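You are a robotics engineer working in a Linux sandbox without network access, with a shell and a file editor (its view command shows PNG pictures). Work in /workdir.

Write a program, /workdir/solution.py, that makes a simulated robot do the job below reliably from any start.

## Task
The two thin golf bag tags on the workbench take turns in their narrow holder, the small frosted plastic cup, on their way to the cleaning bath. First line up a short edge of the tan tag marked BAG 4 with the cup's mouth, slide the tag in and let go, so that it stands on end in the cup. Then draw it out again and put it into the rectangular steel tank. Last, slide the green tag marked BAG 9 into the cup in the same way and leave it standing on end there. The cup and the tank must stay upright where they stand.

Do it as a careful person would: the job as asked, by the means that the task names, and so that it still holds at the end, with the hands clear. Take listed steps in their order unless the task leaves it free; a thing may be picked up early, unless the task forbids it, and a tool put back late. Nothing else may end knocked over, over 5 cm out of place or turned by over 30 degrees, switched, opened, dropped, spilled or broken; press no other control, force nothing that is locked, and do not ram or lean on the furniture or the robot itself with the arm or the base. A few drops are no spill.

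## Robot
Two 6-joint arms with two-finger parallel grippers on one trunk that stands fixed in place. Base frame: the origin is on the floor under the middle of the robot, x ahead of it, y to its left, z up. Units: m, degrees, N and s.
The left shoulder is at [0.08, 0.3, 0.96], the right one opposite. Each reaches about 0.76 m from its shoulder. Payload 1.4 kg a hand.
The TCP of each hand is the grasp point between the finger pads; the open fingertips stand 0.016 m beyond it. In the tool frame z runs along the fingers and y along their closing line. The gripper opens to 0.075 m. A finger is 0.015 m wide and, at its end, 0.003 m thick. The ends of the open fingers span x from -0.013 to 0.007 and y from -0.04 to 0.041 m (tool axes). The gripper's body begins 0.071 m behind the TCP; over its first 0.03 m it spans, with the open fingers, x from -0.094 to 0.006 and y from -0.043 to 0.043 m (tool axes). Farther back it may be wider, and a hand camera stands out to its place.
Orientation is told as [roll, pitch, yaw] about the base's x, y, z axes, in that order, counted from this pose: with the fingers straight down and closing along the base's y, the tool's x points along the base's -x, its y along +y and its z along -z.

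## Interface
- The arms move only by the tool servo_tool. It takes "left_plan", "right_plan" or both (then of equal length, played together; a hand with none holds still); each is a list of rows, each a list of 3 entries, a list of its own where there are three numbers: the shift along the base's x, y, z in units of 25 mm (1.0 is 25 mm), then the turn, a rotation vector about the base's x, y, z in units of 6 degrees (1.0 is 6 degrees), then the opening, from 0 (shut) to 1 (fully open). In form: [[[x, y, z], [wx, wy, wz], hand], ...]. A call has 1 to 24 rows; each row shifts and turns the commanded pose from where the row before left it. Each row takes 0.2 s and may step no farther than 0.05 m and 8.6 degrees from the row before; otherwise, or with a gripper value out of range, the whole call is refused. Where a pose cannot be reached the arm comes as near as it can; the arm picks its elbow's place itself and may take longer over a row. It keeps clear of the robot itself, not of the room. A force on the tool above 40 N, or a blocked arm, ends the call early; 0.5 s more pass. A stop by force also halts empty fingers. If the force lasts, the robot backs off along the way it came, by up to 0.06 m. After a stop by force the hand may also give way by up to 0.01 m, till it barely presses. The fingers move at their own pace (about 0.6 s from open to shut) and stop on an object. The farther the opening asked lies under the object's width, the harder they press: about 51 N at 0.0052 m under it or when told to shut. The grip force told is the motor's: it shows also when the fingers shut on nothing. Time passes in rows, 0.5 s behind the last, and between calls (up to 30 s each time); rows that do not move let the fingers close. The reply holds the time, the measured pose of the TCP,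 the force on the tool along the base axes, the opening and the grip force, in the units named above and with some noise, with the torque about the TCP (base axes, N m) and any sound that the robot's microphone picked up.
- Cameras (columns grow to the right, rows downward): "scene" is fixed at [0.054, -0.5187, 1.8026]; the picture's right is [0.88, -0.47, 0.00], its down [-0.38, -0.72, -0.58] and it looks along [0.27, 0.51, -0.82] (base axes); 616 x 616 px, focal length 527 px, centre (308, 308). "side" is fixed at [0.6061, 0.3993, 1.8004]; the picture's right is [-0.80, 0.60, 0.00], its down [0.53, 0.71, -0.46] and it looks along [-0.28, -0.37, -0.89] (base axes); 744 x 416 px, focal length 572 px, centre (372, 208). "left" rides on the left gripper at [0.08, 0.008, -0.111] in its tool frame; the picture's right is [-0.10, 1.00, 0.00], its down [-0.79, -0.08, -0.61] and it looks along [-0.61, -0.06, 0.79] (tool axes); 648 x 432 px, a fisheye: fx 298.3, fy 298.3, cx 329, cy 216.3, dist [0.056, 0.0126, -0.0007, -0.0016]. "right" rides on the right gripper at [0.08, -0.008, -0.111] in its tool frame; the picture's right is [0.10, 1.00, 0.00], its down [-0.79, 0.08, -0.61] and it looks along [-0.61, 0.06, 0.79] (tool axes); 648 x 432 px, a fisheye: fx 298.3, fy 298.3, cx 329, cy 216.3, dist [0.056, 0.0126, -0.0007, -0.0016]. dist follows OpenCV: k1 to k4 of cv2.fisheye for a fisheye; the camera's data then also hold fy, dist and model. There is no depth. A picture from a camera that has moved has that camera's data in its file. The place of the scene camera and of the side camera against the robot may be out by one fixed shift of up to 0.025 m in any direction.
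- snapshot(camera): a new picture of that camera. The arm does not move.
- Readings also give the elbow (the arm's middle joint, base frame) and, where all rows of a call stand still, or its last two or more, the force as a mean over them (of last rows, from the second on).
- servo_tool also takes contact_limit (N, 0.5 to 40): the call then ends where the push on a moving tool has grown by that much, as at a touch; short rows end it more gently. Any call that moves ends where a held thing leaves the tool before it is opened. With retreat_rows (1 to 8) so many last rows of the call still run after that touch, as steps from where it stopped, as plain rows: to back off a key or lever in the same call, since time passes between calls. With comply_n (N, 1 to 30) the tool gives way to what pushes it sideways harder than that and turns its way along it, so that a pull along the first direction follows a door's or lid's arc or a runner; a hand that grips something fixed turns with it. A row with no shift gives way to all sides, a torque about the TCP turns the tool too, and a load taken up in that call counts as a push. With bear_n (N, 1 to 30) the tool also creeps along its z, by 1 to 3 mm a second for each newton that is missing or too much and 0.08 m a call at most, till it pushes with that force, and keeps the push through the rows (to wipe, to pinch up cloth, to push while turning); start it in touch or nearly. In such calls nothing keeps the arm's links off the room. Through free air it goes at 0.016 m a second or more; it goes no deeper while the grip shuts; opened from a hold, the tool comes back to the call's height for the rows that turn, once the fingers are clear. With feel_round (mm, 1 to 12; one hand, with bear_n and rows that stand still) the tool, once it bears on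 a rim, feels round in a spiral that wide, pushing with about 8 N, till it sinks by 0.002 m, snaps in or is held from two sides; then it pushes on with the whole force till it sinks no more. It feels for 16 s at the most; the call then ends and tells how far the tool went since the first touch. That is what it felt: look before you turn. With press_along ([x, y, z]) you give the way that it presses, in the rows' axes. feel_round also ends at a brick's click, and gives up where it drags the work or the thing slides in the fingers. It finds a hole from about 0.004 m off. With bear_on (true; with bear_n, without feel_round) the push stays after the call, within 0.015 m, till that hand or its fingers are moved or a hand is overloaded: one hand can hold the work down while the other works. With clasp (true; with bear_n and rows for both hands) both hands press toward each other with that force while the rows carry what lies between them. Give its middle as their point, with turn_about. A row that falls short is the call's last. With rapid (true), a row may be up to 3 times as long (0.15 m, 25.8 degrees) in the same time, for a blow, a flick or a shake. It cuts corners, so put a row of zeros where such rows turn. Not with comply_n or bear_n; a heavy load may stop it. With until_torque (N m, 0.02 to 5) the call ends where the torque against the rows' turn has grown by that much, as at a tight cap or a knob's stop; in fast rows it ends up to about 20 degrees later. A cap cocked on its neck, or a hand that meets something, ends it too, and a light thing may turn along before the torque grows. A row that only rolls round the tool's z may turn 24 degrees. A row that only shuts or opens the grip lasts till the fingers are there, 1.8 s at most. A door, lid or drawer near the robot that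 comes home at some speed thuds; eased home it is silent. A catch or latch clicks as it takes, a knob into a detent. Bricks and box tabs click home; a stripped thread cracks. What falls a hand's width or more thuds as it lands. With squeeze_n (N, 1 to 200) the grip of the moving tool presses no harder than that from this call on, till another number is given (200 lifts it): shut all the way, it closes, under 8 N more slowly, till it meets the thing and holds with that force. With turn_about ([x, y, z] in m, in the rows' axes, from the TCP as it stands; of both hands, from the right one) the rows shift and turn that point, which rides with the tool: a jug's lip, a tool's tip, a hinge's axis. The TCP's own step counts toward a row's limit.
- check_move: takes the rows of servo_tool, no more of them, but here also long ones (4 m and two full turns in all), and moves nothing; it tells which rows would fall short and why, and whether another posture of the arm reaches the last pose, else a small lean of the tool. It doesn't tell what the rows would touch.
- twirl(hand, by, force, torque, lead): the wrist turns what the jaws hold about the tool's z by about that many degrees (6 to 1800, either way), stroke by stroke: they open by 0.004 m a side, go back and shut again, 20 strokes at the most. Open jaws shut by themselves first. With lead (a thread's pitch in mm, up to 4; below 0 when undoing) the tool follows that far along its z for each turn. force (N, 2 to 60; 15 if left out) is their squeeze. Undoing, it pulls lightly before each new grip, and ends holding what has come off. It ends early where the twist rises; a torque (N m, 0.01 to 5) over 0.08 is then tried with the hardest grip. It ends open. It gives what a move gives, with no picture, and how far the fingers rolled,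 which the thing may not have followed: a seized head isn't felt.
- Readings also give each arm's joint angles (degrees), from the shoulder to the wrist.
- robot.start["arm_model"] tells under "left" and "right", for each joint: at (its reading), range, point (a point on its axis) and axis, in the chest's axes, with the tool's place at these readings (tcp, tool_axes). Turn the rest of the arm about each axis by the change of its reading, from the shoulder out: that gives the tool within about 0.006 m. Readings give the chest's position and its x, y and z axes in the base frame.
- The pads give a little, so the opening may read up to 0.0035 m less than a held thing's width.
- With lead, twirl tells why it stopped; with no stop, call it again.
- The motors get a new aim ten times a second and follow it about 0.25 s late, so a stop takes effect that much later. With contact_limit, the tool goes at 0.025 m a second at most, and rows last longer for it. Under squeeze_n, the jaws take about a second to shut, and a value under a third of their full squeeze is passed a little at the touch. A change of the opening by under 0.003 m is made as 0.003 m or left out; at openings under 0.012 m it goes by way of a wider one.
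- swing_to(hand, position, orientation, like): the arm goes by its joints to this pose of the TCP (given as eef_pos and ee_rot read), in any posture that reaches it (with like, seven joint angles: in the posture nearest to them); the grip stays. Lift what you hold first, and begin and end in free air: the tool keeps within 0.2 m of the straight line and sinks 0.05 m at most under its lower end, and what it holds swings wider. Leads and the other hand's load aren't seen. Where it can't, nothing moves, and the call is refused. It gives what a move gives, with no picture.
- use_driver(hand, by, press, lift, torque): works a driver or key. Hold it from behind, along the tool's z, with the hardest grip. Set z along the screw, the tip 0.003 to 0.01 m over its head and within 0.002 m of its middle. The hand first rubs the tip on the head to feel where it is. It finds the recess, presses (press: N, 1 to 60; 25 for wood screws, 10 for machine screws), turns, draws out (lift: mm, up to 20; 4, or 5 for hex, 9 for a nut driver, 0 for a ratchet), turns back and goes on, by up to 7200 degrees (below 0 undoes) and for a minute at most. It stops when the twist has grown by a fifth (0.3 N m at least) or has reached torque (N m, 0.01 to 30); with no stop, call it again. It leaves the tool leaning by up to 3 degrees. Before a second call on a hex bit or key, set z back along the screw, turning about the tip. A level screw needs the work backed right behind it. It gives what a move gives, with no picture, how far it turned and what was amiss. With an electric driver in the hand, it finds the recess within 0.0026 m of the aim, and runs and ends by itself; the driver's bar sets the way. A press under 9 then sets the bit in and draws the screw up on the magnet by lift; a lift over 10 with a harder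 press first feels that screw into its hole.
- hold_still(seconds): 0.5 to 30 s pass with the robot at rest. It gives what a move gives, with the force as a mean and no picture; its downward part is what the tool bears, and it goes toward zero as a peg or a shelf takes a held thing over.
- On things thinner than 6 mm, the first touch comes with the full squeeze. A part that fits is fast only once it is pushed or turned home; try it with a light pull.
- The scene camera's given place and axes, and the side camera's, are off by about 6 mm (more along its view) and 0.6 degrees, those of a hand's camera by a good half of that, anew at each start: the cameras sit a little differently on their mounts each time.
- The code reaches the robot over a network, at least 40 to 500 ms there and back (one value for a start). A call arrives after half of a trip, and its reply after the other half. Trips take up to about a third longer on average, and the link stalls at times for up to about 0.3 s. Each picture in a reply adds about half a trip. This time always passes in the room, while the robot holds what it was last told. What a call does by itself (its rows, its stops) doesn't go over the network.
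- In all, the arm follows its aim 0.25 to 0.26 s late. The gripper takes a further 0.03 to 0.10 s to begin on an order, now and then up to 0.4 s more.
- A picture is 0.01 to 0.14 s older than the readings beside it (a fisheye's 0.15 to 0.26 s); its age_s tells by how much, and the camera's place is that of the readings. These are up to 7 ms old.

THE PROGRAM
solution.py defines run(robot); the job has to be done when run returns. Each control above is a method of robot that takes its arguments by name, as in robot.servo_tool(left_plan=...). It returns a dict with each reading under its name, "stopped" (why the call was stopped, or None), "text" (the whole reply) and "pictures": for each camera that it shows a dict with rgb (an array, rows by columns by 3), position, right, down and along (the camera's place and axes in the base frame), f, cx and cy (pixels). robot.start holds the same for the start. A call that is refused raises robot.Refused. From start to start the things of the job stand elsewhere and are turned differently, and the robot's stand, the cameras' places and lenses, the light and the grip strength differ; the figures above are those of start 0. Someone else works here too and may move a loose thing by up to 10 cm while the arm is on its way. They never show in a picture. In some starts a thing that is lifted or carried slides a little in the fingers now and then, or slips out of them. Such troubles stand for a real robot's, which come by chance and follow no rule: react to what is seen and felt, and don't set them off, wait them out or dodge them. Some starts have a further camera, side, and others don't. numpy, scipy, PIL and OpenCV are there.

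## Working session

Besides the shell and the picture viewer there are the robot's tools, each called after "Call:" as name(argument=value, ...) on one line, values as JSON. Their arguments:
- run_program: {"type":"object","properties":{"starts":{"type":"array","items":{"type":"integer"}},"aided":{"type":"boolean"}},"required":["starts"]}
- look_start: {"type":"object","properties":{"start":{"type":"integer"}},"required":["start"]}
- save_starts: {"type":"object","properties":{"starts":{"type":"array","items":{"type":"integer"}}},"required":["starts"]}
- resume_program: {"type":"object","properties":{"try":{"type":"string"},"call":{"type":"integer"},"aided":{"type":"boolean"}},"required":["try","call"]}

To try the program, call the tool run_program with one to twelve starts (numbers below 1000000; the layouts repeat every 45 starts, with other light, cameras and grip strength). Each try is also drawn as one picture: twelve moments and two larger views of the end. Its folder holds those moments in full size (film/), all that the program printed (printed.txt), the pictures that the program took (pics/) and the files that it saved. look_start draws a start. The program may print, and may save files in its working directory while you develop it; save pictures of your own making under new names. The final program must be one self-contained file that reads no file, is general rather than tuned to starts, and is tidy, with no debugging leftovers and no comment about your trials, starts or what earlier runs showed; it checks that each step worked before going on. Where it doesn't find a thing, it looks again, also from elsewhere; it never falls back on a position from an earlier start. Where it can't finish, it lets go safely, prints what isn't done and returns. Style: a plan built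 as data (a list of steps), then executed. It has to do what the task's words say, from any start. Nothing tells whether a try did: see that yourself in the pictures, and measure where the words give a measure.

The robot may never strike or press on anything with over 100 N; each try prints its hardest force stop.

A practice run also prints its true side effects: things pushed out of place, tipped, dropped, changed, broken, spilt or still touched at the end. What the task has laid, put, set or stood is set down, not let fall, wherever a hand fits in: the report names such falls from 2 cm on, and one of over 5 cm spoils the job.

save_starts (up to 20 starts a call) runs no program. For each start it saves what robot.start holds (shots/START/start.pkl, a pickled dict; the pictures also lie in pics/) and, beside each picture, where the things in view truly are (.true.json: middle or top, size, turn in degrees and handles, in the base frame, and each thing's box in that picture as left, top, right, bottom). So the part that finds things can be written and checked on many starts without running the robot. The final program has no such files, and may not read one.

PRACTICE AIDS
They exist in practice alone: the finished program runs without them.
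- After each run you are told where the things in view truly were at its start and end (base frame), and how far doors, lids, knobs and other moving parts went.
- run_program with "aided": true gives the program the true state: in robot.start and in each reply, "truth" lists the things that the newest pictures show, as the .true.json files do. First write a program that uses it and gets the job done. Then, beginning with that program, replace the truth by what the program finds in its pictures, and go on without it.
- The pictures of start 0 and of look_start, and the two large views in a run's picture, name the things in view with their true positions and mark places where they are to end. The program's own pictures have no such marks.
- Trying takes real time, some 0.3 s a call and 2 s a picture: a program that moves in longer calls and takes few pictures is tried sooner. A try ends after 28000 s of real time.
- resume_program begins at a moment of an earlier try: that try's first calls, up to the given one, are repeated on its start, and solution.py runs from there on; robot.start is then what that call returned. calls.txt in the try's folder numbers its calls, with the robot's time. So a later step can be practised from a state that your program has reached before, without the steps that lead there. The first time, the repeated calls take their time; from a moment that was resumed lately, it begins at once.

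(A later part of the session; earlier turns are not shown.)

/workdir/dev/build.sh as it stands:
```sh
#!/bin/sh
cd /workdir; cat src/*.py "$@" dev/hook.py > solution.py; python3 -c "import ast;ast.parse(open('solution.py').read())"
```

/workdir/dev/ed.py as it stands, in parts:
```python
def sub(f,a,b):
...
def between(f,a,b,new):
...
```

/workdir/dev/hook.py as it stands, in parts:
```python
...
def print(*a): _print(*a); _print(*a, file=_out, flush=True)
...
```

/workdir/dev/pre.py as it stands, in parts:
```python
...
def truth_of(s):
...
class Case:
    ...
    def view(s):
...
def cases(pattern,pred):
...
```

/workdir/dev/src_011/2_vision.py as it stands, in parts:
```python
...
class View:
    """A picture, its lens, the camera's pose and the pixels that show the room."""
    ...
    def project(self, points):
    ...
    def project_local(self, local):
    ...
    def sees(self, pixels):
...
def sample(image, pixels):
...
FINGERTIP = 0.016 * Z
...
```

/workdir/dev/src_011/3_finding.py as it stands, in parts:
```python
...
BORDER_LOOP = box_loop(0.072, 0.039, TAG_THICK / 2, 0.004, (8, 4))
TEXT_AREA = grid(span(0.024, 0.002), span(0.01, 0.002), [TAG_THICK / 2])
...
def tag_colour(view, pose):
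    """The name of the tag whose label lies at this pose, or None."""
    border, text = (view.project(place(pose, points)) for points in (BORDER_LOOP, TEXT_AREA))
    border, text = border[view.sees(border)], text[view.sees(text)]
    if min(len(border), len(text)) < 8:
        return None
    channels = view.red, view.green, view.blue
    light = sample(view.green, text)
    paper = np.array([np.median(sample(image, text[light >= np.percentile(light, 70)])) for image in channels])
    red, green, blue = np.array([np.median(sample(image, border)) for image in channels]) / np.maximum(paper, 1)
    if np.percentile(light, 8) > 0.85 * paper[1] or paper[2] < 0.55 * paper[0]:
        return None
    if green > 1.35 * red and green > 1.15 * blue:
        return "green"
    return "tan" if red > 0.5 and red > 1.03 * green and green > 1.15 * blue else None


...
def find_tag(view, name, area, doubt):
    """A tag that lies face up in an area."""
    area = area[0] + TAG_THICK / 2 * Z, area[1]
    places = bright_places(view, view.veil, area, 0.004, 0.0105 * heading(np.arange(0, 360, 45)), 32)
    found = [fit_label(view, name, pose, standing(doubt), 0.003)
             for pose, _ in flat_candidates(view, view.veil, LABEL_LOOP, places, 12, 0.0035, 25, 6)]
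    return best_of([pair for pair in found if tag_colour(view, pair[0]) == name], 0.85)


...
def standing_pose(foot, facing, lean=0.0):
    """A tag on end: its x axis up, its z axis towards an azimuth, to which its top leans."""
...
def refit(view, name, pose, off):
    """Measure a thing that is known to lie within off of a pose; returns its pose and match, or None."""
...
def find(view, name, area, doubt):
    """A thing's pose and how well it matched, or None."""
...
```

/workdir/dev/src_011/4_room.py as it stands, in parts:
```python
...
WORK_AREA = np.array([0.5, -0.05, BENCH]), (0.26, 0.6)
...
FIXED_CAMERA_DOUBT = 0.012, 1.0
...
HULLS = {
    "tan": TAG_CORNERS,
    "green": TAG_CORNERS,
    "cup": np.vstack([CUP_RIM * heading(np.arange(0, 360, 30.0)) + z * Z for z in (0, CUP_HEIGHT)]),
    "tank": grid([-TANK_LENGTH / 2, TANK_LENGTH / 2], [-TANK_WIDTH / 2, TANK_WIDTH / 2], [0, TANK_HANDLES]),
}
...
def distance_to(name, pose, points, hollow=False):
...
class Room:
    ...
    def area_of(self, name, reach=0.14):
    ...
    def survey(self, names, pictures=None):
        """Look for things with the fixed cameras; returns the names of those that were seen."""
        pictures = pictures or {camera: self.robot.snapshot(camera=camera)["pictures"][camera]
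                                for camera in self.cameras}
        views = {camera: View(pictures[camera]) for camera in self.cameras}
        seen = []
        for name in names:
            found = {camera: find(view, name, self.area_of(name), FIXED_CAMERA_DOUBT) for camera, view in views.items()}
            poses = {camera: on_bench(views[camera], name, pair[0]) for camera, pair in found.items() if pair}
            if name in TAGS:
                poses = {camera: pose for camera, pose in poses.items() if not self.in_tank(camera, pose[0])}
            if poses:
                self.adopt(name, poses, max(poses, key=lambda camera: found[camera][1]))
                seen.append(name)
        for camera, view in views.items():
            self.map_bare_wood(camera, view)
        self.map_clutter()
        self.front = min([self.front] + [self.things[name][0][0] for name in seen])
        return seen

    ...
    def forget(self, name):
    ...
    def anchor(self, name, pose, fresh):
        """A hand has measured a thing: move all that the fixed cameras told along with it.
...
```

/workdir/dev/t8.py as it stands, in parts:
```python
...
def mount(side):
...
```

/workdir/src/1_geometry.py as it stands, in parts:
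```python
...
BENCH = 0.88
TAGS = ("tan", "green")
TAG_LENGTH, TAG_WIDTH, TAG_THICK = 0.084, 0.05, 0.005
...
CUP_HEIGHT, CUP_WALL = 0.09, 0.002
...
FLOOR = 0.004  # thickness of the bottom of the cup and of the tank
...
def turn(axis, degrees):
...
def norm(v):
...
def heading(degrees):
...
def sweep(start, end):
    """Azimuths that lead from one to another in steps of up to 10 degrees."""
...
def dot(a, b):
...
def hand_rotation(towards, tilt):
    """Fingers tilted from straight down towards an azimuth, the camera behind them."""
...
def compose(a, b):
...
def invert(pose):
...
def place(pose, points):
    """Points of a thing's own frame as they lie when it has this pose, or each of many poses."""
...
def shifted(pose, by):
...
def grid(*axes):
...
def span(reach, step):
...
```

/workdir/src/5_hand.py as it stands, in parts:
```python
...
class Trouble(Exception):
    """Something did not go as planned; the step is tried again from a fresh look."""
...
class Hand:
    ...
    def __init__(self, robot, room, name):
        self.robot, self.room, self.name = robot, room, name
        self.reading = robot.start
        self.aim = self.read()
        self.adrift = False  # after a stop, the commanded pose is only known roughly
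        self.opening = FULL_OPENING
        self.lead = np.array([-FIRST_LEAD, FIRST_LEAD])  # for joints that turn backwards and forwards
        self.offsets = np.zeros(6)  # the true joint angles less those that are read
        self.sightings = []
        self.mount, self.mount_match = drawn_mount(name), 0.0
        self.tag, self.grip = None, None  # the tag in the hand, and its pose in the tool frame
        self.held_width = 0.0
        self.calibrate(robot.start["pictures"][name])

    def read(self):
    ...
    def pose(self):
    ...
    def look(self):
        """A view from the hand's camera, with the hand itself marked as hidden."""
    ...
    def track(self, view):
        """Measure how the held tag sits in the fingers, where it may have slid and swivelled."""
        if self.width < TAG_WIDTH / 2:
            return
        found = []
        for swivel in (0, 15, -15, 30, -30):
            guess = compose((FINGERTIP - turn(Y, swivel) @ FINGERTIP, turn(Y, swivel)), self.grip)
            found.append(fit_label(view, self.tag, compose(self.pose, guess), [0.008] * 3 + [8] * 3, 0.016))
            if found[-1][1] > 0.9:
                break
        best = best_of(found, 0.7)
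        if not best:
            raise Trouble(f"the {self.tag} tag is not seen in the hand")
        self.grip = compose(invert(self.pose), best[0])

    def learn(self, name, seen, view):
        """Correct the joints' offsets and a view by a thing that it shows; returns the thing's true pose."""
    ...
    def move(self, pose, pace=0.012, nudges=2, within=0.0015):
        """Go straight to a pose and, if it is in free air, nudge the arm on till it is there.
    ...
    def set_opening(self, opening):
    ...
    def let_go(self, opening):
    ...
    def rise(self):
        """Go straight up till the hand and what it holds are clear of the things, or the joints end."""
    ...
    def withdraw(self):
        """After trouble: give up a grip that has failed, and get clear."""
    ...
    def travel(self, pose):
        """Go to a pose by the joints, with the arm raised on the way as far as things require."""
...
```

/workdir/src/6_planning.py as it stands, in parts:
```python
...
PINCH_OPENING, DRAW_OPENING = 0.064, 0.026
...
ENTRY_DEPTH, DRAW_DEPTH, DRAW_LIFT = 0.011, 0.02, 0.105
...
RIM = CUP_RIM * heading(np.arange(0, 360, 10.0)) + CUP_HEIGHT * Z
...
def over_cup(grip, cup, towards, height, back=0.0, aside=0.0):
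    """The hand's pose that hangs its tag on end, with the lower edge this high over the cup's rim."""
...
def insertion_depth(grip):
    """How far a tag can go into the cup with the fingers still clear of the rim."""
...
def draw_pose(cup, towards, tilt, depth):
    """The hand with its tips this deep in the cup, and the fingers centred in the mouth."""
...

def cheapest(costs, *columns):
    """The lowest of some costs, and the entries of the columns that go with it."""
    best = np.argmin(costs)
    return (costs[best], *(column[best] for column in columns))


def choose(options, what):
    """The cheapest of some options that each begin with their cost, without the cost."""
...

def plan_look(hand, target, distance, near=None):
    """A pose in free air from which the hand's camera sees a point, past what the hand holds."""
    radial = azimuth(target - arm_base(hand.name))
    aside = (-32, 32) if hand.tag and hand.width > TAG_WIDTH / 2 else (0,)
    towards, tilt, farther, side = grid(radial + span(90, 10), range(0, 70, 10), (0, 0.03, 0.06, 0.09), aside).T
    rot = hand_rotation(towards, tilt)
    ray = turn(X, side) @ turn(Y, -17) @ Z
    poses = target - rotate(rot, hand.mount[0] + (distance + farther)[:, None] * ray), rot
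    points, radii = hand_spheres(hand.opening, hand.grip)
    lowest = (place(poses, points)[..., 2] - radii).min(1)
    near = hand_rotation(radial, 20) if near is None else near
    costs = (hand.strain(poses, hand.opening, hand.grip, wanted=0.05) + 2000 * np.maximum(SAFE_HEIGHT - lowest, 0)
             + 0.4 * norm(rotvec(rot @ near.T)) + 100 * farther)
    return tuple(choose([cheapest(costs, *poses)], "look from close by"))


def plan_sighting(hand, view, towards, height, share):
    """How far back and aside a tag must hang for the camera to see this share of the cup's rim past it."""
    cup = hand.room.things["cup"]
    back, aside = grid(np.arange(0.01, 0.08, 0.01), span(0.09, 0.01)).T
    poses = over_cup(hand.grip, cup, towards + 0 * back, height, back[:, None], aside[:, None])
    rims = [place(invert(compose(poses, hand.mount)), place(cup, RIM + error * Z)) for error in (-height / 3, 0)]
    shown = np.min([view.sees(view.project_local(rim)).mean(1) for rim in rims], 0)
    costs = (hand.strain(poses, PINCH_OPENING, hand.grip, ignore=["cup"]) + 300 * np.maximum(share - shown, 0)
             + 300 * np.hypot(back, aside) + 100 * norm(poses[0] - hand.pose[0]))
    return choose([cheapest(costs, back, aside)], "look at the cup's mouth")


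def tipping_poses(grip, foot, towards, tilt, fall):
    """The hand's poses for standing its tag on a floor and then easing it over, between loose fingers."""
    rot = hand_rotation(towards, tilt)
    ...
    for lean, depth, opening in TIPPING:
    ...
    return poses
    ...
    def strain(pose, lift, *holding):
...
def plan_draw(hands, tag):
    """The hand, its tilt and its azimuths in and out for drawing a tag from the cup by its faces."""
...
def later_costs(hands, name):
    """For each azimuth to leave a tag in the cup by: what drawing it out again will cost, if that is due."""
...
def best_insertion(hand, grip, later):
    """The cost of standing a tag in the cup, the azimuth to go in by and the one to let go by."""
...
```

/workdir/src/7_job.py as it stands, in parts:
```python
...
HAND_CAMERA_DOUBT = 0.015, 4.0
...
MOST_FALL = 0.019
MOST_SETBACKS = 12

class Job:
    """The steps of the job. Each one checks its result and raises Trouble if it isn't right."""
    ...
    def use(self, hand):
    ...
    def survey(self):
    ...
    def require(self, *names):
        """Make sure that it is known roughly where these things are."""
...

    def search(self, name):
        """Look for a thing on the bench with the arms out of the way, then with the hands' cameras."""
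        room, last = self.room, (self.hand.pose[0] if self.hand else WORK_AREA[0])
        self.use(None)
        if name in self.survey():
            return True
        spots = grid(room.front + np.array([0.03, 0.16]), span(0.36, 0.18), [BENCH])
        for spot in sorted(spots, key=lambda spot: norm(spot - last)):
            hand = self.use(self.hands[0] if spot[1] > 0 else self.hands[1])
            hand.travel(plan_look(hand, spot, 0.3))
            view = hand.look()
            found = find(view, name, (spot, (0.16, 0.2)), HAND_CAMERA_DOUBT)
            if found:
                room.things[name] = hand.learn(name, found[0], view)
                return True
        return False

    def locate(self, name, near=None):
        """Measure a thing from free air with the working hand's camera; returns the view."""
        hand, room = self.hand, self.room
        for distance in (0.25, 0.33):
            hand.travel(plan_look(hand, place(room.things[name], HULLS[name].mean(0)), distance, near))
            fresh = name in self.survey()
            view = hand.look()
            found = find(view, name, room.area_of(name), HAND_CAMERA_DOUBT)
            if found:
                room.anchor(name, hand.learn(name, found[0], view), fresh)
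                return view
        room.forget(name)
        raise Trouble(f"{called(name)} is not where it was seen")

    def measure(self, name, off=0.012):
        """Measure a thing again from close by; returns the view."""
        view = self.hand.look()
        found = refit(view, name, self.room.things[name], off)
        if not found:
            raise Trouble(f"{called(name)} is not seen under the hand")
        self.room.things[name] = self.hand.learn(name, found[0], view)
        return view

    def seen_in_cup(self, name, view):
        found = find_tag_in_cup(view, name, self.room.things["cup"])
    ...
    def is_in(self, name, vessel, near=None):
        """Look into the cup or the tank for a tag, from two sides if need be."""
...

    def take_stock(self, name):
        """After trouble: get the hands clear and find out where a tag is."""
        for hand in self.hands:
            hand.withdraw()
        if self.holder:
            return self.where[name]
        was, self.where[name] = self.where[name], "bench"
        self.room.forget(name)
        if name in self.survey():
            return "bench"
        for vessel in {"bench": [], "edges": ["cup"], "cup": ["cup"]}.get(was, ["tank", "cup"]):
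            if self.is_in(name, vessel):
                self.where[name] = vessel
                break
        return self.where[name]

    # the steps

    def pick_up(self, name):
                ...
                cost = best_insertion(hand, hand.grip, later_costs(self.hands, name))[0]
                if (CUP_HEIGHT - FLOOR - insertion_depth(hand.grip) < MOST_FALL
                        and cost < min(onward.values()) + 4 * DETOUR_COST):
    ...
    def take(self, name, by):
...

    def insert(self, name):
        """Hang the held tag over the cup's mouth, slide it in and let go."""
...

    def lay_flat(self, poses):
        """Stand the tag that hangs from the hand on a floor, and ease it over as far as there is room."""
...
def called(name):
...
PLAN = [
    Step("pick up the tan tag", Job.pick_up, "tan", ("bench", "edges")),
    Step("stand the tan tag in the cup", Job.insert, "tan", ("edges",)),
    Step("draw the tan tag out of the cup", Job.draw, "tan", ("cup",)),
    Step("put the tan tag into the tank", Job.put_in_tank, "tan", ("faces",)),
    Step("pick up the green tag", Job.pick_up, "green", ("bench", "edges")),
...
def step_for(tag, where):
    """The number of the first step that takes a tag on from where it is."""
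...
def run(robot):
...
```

View /workdir/dev/v.png

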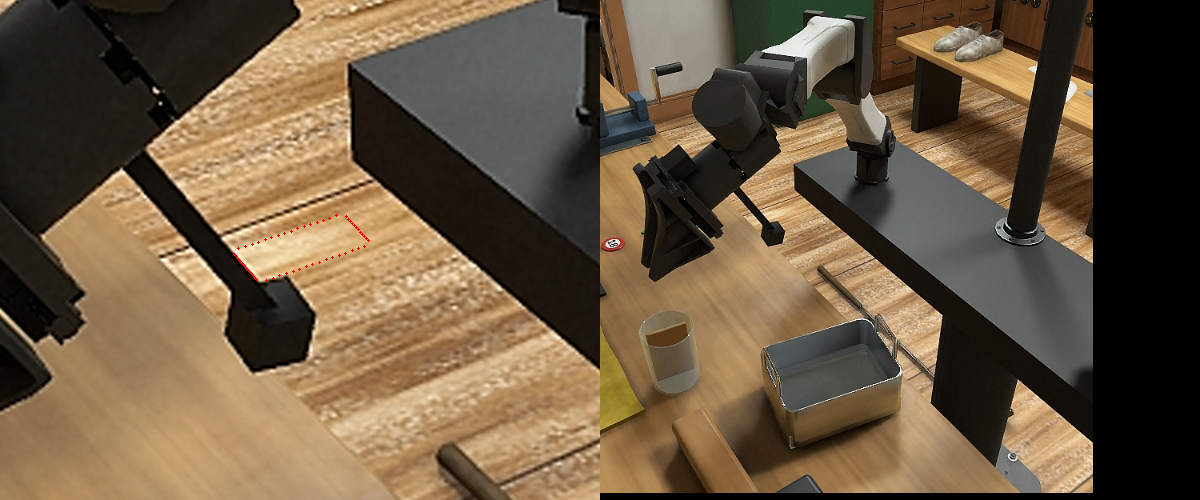

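```bash
cd /workdir; cat dev/t14.py; cat > dev/t53.py <<'EOF'
exec(open('dev/pre.py').read())
def feats(view,pose):
    border, text = (view.project(place(pose, points)) for points in (BORDER_LOOP, TEXT_AREA))
    border, text = border[view.sees(border)], text[view.sees(text)]
    channels = view.red, view.green, view.blue
    light = sample(view.green, text)
    paper = np.array([np.median(sample(image, text[light >= np.percentile(light, 70)])) for image in channels])
    b= np.array([np.median(sample(image, border)) for image in channels]) / np.maximum(paper, 1)
    return np.percentile(light,8)/paper[1],paper[2]/paper[0],*b,b[0]/b[1],b[1]/b[2]
R={}
for s in range(int(sys.argv[1]),int(sys.argv[2])):
    st,T=truth_of(s)
    for cam in('scene','side'):
        if cam not in st['pictures']: continue
        v=View(st['pictures'][cam])
        for n in TAGS:
            if n not in T: continue
            f=find(v,n,(np.append(T[n][0][:2],BENCH),(.06,.06)),FIXED_CAMERA_DOUBT)
            if f: R.setdefault((cam,n),[]).append((f[1],*feats(v,f[0])))
for c in cases('013_*',lambda st: st['by'][0][0] in('measure','locate') and st['by'][0][1] in TAGS):
    v=c.view();n=c.by[0][1];f=refit(v,n,c.things[n],.03)
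    if f: R.setdefault(('hand',n),[]).append((f[1],*feats(v,f[0])))
for k,r in R.items(): print(k,len(r),'\n',np.percentile(r,[0,5,50,95,100],axis=0))
L=pickle.load(open('runs/013_start10/log.pkl','rb'));v=View(L[103][2]['pictures']['scene']);f=find(v,'tan',WORK_AREA,FIXED_CAMERA_DOUBT);print(np.array(feats(v,f[0])))
EOF
python3 dev/t53.py 0 60
```

```text
exec(open('dev/pre.py').read())
AREA=(np.array([.5,-.05,BENCH]),(.26,.6))
for s in range(int(sys.argv[1]),int(sys.argv[2])):
    st,T=truth_of(s)
    for c in('scene','side'):
        v=View(st['pictures'][c]);out=f'{s:2} {c:5}';D=(.012,1);t=time.time();E=[];bad=False
        for nm,h,z in(('tan',0,.0025),('green',0,.0025),('cup',.045,0),('tank',.075,0)):
            r=find(v,nm,AREA,D)
            if r is None: out+=f' | {nm} --'.ljust(24);bad=True;continue
            p=r[0][0]+h*Z;d=p-v.pose[0];p=p+d*(BENCH+h+z-p[2])/d[2];e=(p-T[nm][0])[:2]*1000;E.append(e)
            out+=f' | {nm} {r[1]:.2f} {e[0]:.0f},{e[1]:.0f}'.ljust(24);bad|=r[1]<.7
        sp=np.ptp(E,axis=0).max()
        print(out,f'{time.time()-t:.1f}s spread {sp:.0f}','!' if bad or sp>14 else '',flush=True)
('scene', 'tan') 60 
 [[1.    0.372 0.76  0.735 0.576 0.368 1.149 1.247]
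 [1.    0.383 0.809 0.75  0.586 0.375 1.199 1.34 ]
 [1.    0.554 0.943 0.822 0.652 0.421 1.265 1.539]
 [1.    0.667 0.998 0.979 0.795 0.576 1.305 1.638]
 [1.    0.787 1.037 0.997 0.822 0.637 1.345 1.7  ]]
('scene', 'green') 59 
 [[1.    0.345 0.804 0.199 0.456 0.266 0.421 1.405]
 [1.    0.371 0.818 0.212 0.461 0.274 0.433 1.477]
 [1.    0.529 0.908 0.244 0.507 0.306 0.483 1.653]
 [1.    0.645 1.002 0.333 0.56  0.362 0.574 1.781]
 [1.    0.673 1.064 0.412 0.688 0.45  0.677 1.815]]
('side', 'tan') 60 
 [[0.857 0.304 0.766 0.725 0.57  0.368 1.163 1.281]
 [1.    0.473 0.796 0.736 0.586 0.382 1.189 1.356]
 [1.    0.631 0.932 0.798 0.638 0.429 1.252 1.499]
 [1.    0.709 1.002 0.97  0.802 0.571 1.285 1.558]
 [1.    0.749 1.035 0.996 0.856 0.663 1.359 1.609]]
('side', 'green') 55 
 [[1.    0.453 0.658 0.213 0.431 0.24  0.438 1.439]
 [1.    0.481 0.818 0.216 0.441 0.266 0.447 1.504]
 [1.    0.629 0.913 0.258 0.485 0.292 0.539 1.635]
 [1.    0.712 1.016 0.335 0.576 0.366 0.658 1.725]
 [1.    0.738 1.136 0.391 0.627 0.383 0.719 1.804]]
('hand', 'tan') 32 
 [[1.    0.235 0.697 0.719 0.552 0.349 1.128 1.498]
 [1.    0.257 0.718 0.746 0.574 0.363 1.211 1.523]
 [1.    0.389 0.959 0.829 0.65  0.417 1.264 1.57 ]
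 [1.    0.566 1.002 0.999 0.834 0.536 1.303 1.627]
 [1.    0.586 1.005 1.028 0.885 0.583 1.312 1.671]]
('hand', 'green') 58 
 [[1.    0.21  0.771 0.188 0.433 0.25  0.385 1.523]
 [1.    0.25  0.793 0.202 0.451 0.266 0.408 1.598]
 [1.    0.37  0.914 0.234 0.522 0.299 0.449 1.731]
 [1.    0.546 1.    0.286 0.639 0.352 0.508 1.846]
 [1.    0.559 1.007 0.303 0.652 0.381 0.593 1.874]]
[0.825 0.695 0.804 0.7   0.579 1.147 1.21 ]
```

```bash
cd /workdir; cp -r src dev/src_013; cat dev/ed.py; cat > dev/e1.py <<'EOF'
exec(open('dev/ed.py').read())
sub(3,"> 0.85 * paper[1]","> 0.81 * paper[1]")
sub(3,"tag_colour(view, pair[0]) == name], 0.85)","tag_colour(view, pair[0]) == name], 0.9)")
sub(4,"""        self.front = min([self.front] + [self.things[name][0][0] for name in seen])
""","""        if not self.anchored:
            self.front = min([WORK_AREA[0][0]] + [pose[0][0] for pose in self.things.values()])
""")
sub(5,"""        self.held_width = 0.0
""","""        self.held_width, self.grip_seen = 0.0, False
""")
sub(5,"""        if not best:
            raise Trouble(f"the {self.tag} tag is not seen in the hand")
        self.grip = compose(invert(self.pose), best[0])
""","""        self.grip_seen = bool(best)
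        if best:
            self.grip = compose(invert(self.pose), best[0])
""")
between(6,"def plan_sighting(","def tipping_poses",'''def plan_sighting(hand, view, towards, height, share, failed=()):
    """How far back and aside a tag must hang for the camera to see this share of the cup's rim past it."""
    cup = hand.room.things["cup"]
    offsets = grid(np.arange(0.01, 0.08, 0.01), span(0.09, 0.01))
    poses = over_cup(hand.grip, cup, np.full(len(offsets), towards), height, offsets[:, :1], offsets[:, 1:])
    rims = [place(invert(compose(poses, hand.mount)), place(cup, RIM + error * Z)) for error in (-height / 3, 0)]
    shown = np.min([view.sees(view.project_local(rim)).mean(1) for rim in rims], 0)
    costs = (hand.strain(poses, PINCH_OPENING, hand.grip, ignore=["cup"]) + 300 * np.maximum(share - shown, 0)
             + 300 * norm(offsets) + 100 * norm(poses[0] - hand.pose[0])
             + sum(100 * (norm(offsets - offset) < 0.035) for offset in failed))
    return choose([cheapest(costs, offsets)], "look at the cup's mouth")[0]


''')
sub(6,"def plan_look(hand, target, distance, near=None):","def plan_look(hand, target, distance, near=None, swerve=0):")
sub(6,"near = hand_rotation(radial, 20) if near is None else near","near = turn(Z, swerve) @ (hand_rotation(radial, 20) if near is None else near)")
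sub(6,'''def cheapest(''','''def lowest_view(hand, tilt):
    """The greatest depth of the fingertips in the cup at which the camera still looks down on the rim."""
    return (hand_rotation(0, tilt) @ (hand.mount[0] - FINGERTIP))[2] - 0.04


def cheapest(''')
sub(7,"MOST_SETBACKS = 12","""MOST_SETBACKS = 24
LOOKS = (0.25, 0), (0.33, 0), (0.22, 45), (0.25, -45)  # distances from a thing, and turns round it
WHERE_TO_SEEK = {  # by where a tag was last
    "bench": ("bench", "cup"), "edges": ("bench", "cup"), "lost": ("cup", "bench"), "cup": ("cup", "bench"),
    "faces": ("cup", "tank", "bench"), "tank": ("tank", "bench", "cup")}""")
between(7,"    def search(","    def seen_in_cup",'''    def search(self, name):
        """Look for a thing on the bench: at once, with the arms out of the way, then with the hands' cameras."""
        room, last = self.room, (self.hand.pose[0] if self.hand else WORK_AREA[0])
        if room.survey([name]):
            return True
        self.use(None)
        if room.survey([name]):
            return True
        spots = grid(room.front + np.array([0.03, 0.16]), span(0.36, 0.18), [BENCH])
        for spot in sorted(spots, key=lambda spot: norm(spot - last)):
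            hand = self.use(self.hands[0] if spot[1] > 0 else self.hands[1])
            hand.travel(plan_look(hand, spot, 0.3))
            view = hand.look()
            found = find(view, name, (spot, (0.16, 0.2)), HAND_CAMERA_DOUBT)
            if found:
                room.things[name] = hand.learn(name, found[0], view)
                return True
        return False

    def locate(self, name, near=None):
        """Measure a thing from free air with the working hand's camera; returns the view."""
        hand, room = self.hand, self.room
        for distance, swerve in LOOKS:
            hand.travel(plan_look(hand, place(room.things[name], HULLS[name].mean(0)), distance, near, swerve))
            fresh = name in self.survey()
            view = hand.look()
            found = find(view, name, room.area_of(name), HAND_CAMERA_DOUBT)
            if found:
                room.anchor(name, hand.learn(name, found[0], view), fresh)
                return view
        room.forget(name)
        if name in TAGS:
            self.where[name] = "lost"
        raise Trouble(f"{called(name)} is not where it was seen")

    def glimpse(self, name, off):
        """Measure a thing again from close by; returns the view, or None if it doesn't show the thing."""
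        view = self.hand.look()
        found = refit(view, name, self.room.things[name], off)
        if not found:
            return None
        self.room.things[name] = self.hand.learn(name, found[0], view)
        return view

    def measure(self, name, off):
        view = self.glimpse(name, off)
        if not view:
            raise Trouble(f"{called(name)} is not seen under the hand")
        return view

''')
between(7,"    def take_stock(","    # the steps",'''    def take_stock(self, name):
        """After trouble: get the hands clear and find out where a tag is."""
        for hand in self.hands:
            hand.withdraw()
        if self.holder:
            return
        self.room.forget(name)
        for where in WHERE_TO_SEEK[self.where[name]]:
            if self.search(name) if where == "bench" else self.is_in(name, where):
                self.where[name] = where
                return
        raise Trouble(f"{called(name)} is nowhere to be seen")

''')
sub(7,"""                if (CUP_HEIGHT - FLOOR - insertion_depth(hand.grip) < MOST_FALL""","""                if (hand.grip_seen and CUP_HEIGHT - FLOOR - insertion_depth(hand.grip) < MOST_FALL""")
between(7,"    def insert(","    def lay_flat",'''    def line_up(self):
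        """Hang the held tag just over the cup's mouth; returns the azimuths to go in by and to let go by."""
        hand, room = self.hand, self.room

        def directions():
            return choose([best_insertion(hand, hand.grip, later_costs(self.hands, hand.tag))], "reach the cup")

        def over(height, offset=()):
            return over_cup(hand.grip, room.things["cup"], towards, height, *offset)

        def sight(height, share, off, go):
            """Measure the cup past the tag, from other places if need be, till the hand is where it was meant to be."""
            failed, offset = [], plan_sighting(hand, view, towards, height, share)
            while len(failed) < 3:
                go(offset)
                if self.glimpse("cup", off):
                    return offset
                failed.append(offset)
                offset = plan_sighting(hand, view, towards, height, share + 0.1 * len(failed), failed)
            raise Trouble("the cup is not seen under the hand")

        def creep(offset):
            hand.move(over(0.014, offset), nudges=0)
            hand.move(over(0.006, offset), nudges=1)

        view = self.locate("cup", hand_rotation(directions()[0], 60))
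        towards, _ = directions()
        sight(0.018, 0.9, 0.02, lambda offset: hand.travel(over(0.018, offset)))
        towards, release = directions()
        offset = sight(0.006, 0.42, 0.01, creep)
        for _ in range(3):
            if norm(over(0.006, offset)[0] - hand.pose[0]) > 0.0035:
                hand.move(over(0.006, offset), nudges=1)
                self.measure("cup", 0.01)
        for _ in range(3):
            hand.move(over(0.006))
            hand.look()
            if hand.grip_seen and norm(place(compose(hand.pose, hand.grip), TAG_FOOT) - mouth) < 0.003:
                return towards, release
        raise Trouble(f"the {hand.tag} tag can't be lined up with the cup")

''')
EOF
grep -n "def standing_pose" -A4 src/3_finding.py
```

```text
def sub(f,a,b):
    import glob
    f=glob.glob(f'/workdir/src/{f}_*.py')[0] if isinstance(f,int) else f
    s=open(f).read();assert s.count(a)==1,(f,a,s.count(a));open(f,'w').write(s.replace(a,b))
def between(f,a,b,new):
    import glob
    f=glob.glob(f'/workdir/src/{f}_*.py')[0]
    s=open(f).read();i=s.index(a);j=s.index(b,i) if b else len(s);open(f,'w').write(s[:i]+new+s[j:])
126:def standing_pose(foot, facing, lean=0.0):
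127-    """A tag on end: its x axis up, its z axis towards an azimuth, to which its top leans."""
128-    rot = turn(Z, facing) @ turn(Y, lean) @ np.array([Z, -Y, X]).T
129-    return foot + rot[..., 0] * TAG_LENGTH / 2, rot
130-
```

```bash
cd /workdir; python3 - <<'EOF'
s=open('dev/e1.py').read()
i=s.index('''between(7,"    def insert(","    def lay_flat"''')
s=s[:i]+r"""
between(7,"    def insert(","    def lay_flat",'''    def sight_cup(self, view, towards, height, share, within):
        \"\"\"Measure the cup past the held tag, from one place or another, till the hand is at that place.\"\"\"
        hand, failed = self.hand, []

        def over(level):
            return over_cup(hand.grip, self.room.things["cup"], towards, level, *offset)

        while len(failed) < 3:
            offset = plan_sighting(hand, view, towards, height, share + 0.1 * len(failed), failed)
            hand.travel(over(0.018))
            for _ in range(4):
                hand.move(over(height), nudges=1)
                seen = self.glimpse("cup", within + 0.007)
                if not seen:
                    break
                if norm(over(height)[0] - hand.pose[0]) < within:
                    return seen
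            failed.append(offset)
        raise Trouble("the cup is not seen under the hand")

    def insert(self, name):
        \"\"\"Hang the held tag over the cup's mouth, slide it in and let go.\"\"\"
        self.require("cup", "tank")
        hand, room = self.use(self.holder), self.room

        def directions():
            return choose([best_insertion(hand, hand.grip, later_costs(self.hands, name))], "reach the cup")

        def over(height):
            return over_cup(hand.grip, room.things["cup"], towards, height)

        view = self.locate("cup", hand_rotation(directions()[0], 60))
        view = self.sight_cup(view, directions()[0], height=0.018, share=0.9, within=0.013)
        towards, release = directions()
        self.sight_cup(view, towards, height=0.006, share=0.42, within=0.0035)
        for _ in range(3):
            hand.move(over(0.006))
            hand.look()
            foot = place(compose(hand.pose, hand.grip), -TAG_LENGTH / 2 * X)
            if hand.grip_seen and norm((foot - room.things["cup"][0])[:2]) < 0.003:
                break
        else:
            raise Trouble(f"the {name} tag can't be lined up with the cup")
        deepest = insertion_depth(hand.grip)
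        for depth in (0.008, 0.04):
            if hand.move(over(-depth), pace=0.008, nudges=1)[2] > 0.005:
                raise Trouble(f"the {name} tag catches on the cup")
        for towards in sweep(towards, release):
            hand.move(over(0.01 - deepest), pace=0.008, nudges=0)
        if hand.move(over(-deepest), pace=0.008, nudges=1)[2] > 0.005:
            raise Trouble(f"the {name} tag catches in the cup")
        self.where[name] = "cup"
        hand.let_go(PINCH_OPENING)
        hand.rise()
        if not self.is_in(name, "cup", hand_rotation(towards, 20)):
            raise Trouble(f"the {name} tag is not seen in the cup")

    def draw(self, name):
        \"\"\"Take the tag in the cup by its faces and lift it out.\"\"\"
        room = self.room
        self.require("cup", "tank")
        hand, tilt, towards, _ = plan_draw(self.hands, room.things[name])
        self.use(hand).opening = DRAW_OPENING
        if not self.is_in(name, "cup", hand_rotation(towards, tilt)):
            raise Trouble(f"the {name} tag is not seen in the cup")
        _, tilt, towards, out = plan_draw([hand], room.things[name])

        def straddling(depth):
            cup, across = room.things["cup"], heading(towards + 90)
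            lean = dot(place(room.things[name], TAG_LENGTH / 2 * X) - cup[0], across) * across
            return shifted(draw_pose(cup, towards, tilt, depth), 0.6 * lean)

        first, *others = np.minimum([-0.035, -0.012, -0.006], lowest_view(hand, tilt))
        hand.travel(straddling(first))
        for depth, off in zip([*others, -0.006], (0.025, 0.012, 0.012)):
            self.seen_in_cup(name, self.measure("cup", off))
            hand.move(straddling(depth), pace=0.008)
        if hand.move(straddling(ENTRY_DEPTH), pace=0.008, nudges=1)[2] > 0.004:
            raise Trouble("the fingers catch on the cup's mouth")
        cup = room.things["cup"]
        hand.set_opening(0.016)
        hand.move(draw_pose(cup, towards, tilt, DRAW_DEPTH), pace=0.005, nudges=1)
        hand.set_opening(0)
        if abs(hand.width - 0.004) > 0.0018:
            raise Trouble(f"the fingers missed the {name} tag")
        room.things[name] = standing_pose(cup[0] + FLOOR * Z, towards + 90)
        self.take(name, "faces")
        for bearing, lift in [*((bearing, 0.04) for bearing in (towards, *sweep(towards, out))), (out, DRAW_LIFT)]:
            hand.move(shifted(draw_pose(cup, bearing, tilt, DRAW_DEPTH), lift * Z), nudges=0)

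''')
sub(7,'''        self.room.things[name] = self.hand.learn(name, found[0], view)
        return view

    def measure''','''        self.room.correct(name, self.hand.learn(name, found[0], view))
        return view

    def measure''')
sub(4,'''    def map_bare_wood(''','''    def correct(self, name, pose):
        \"\"\"Take a better pose for a thing; a tag that stands in it goes along.\"\"\"
        old = self.things[name]
        for tag in TAGS:
            if tag != name and tag in self.things and distance_to(name, old, self.things[tag][0]) < 0:
                self.things[tag] = shifted(self.things[tag], pose[0] - old[0])
        self.things[name] = pose

    def map_bare_wood(''')
between(7,"def run(robot):",None,'''def run(robot):
    def succeeds(action, *arguments, tries=1):
        for _ in range(tries):
            try:
                action(*arguments)
                return True
            except (Trouble, robot.Refused, np.linalg.LinAlgError) as trouble:
                print(f"  trouble: {trouble}")
        return False

    job = Job(robot)
    number = setbacks = 0
    while number < len(PLAN):
        step = PLAN[number]
        print(step.title)
        if succeeds(step.action, job, step.tag):
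            number += 1
        elif setbacks < MOST_SETBACKS and succeeds(job.take_stock, step.tag, tries=3):
            number, setbacks = step_for(step.tag, job.where[step.tag]), setbacks + 1
        else:
            break
    succeeds(job.finish, tries=3)
    print("Not done: " + "; ".join(step.title for step in PLAN[number:]) if number < len(PLAN) else "Done.")
''')
sub(7,'''self.measure(name, 0.025 if height > 0.01 else 0.012)''','''self.measure(name, 0.025 if height > 0.01 else 0.012)''')
sub('dev/hook.py','''print("  stock", n, r, "at call"''','''print("  stock", n, j.where[n], "at call"''')
"""
open('dev/e1.py','w').write(s)
EOF
python3 dev/e1.py && sh dev/build.sh && python3 -c "import solution" && grep -n "self.survey()\|where\[" src/7_job.py
```

```text
70:            fresh = name in self.survey()
78:            self.where[name] = "lost"
122:        for where in WHERE_TO_SEEK[self.where[name]]:
124:                self.where[name] = where
170:        self.where[name] = by
185:        self.where[name] = "bench"
240:        self.where[name] = "cup"
312:        self.where[name] = "tank"
322:            if self.where[hand.tag] == "edges":
371:            number, setbacks = step_for(step.tag, job.where[step.tag]), setbacks + 1
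```

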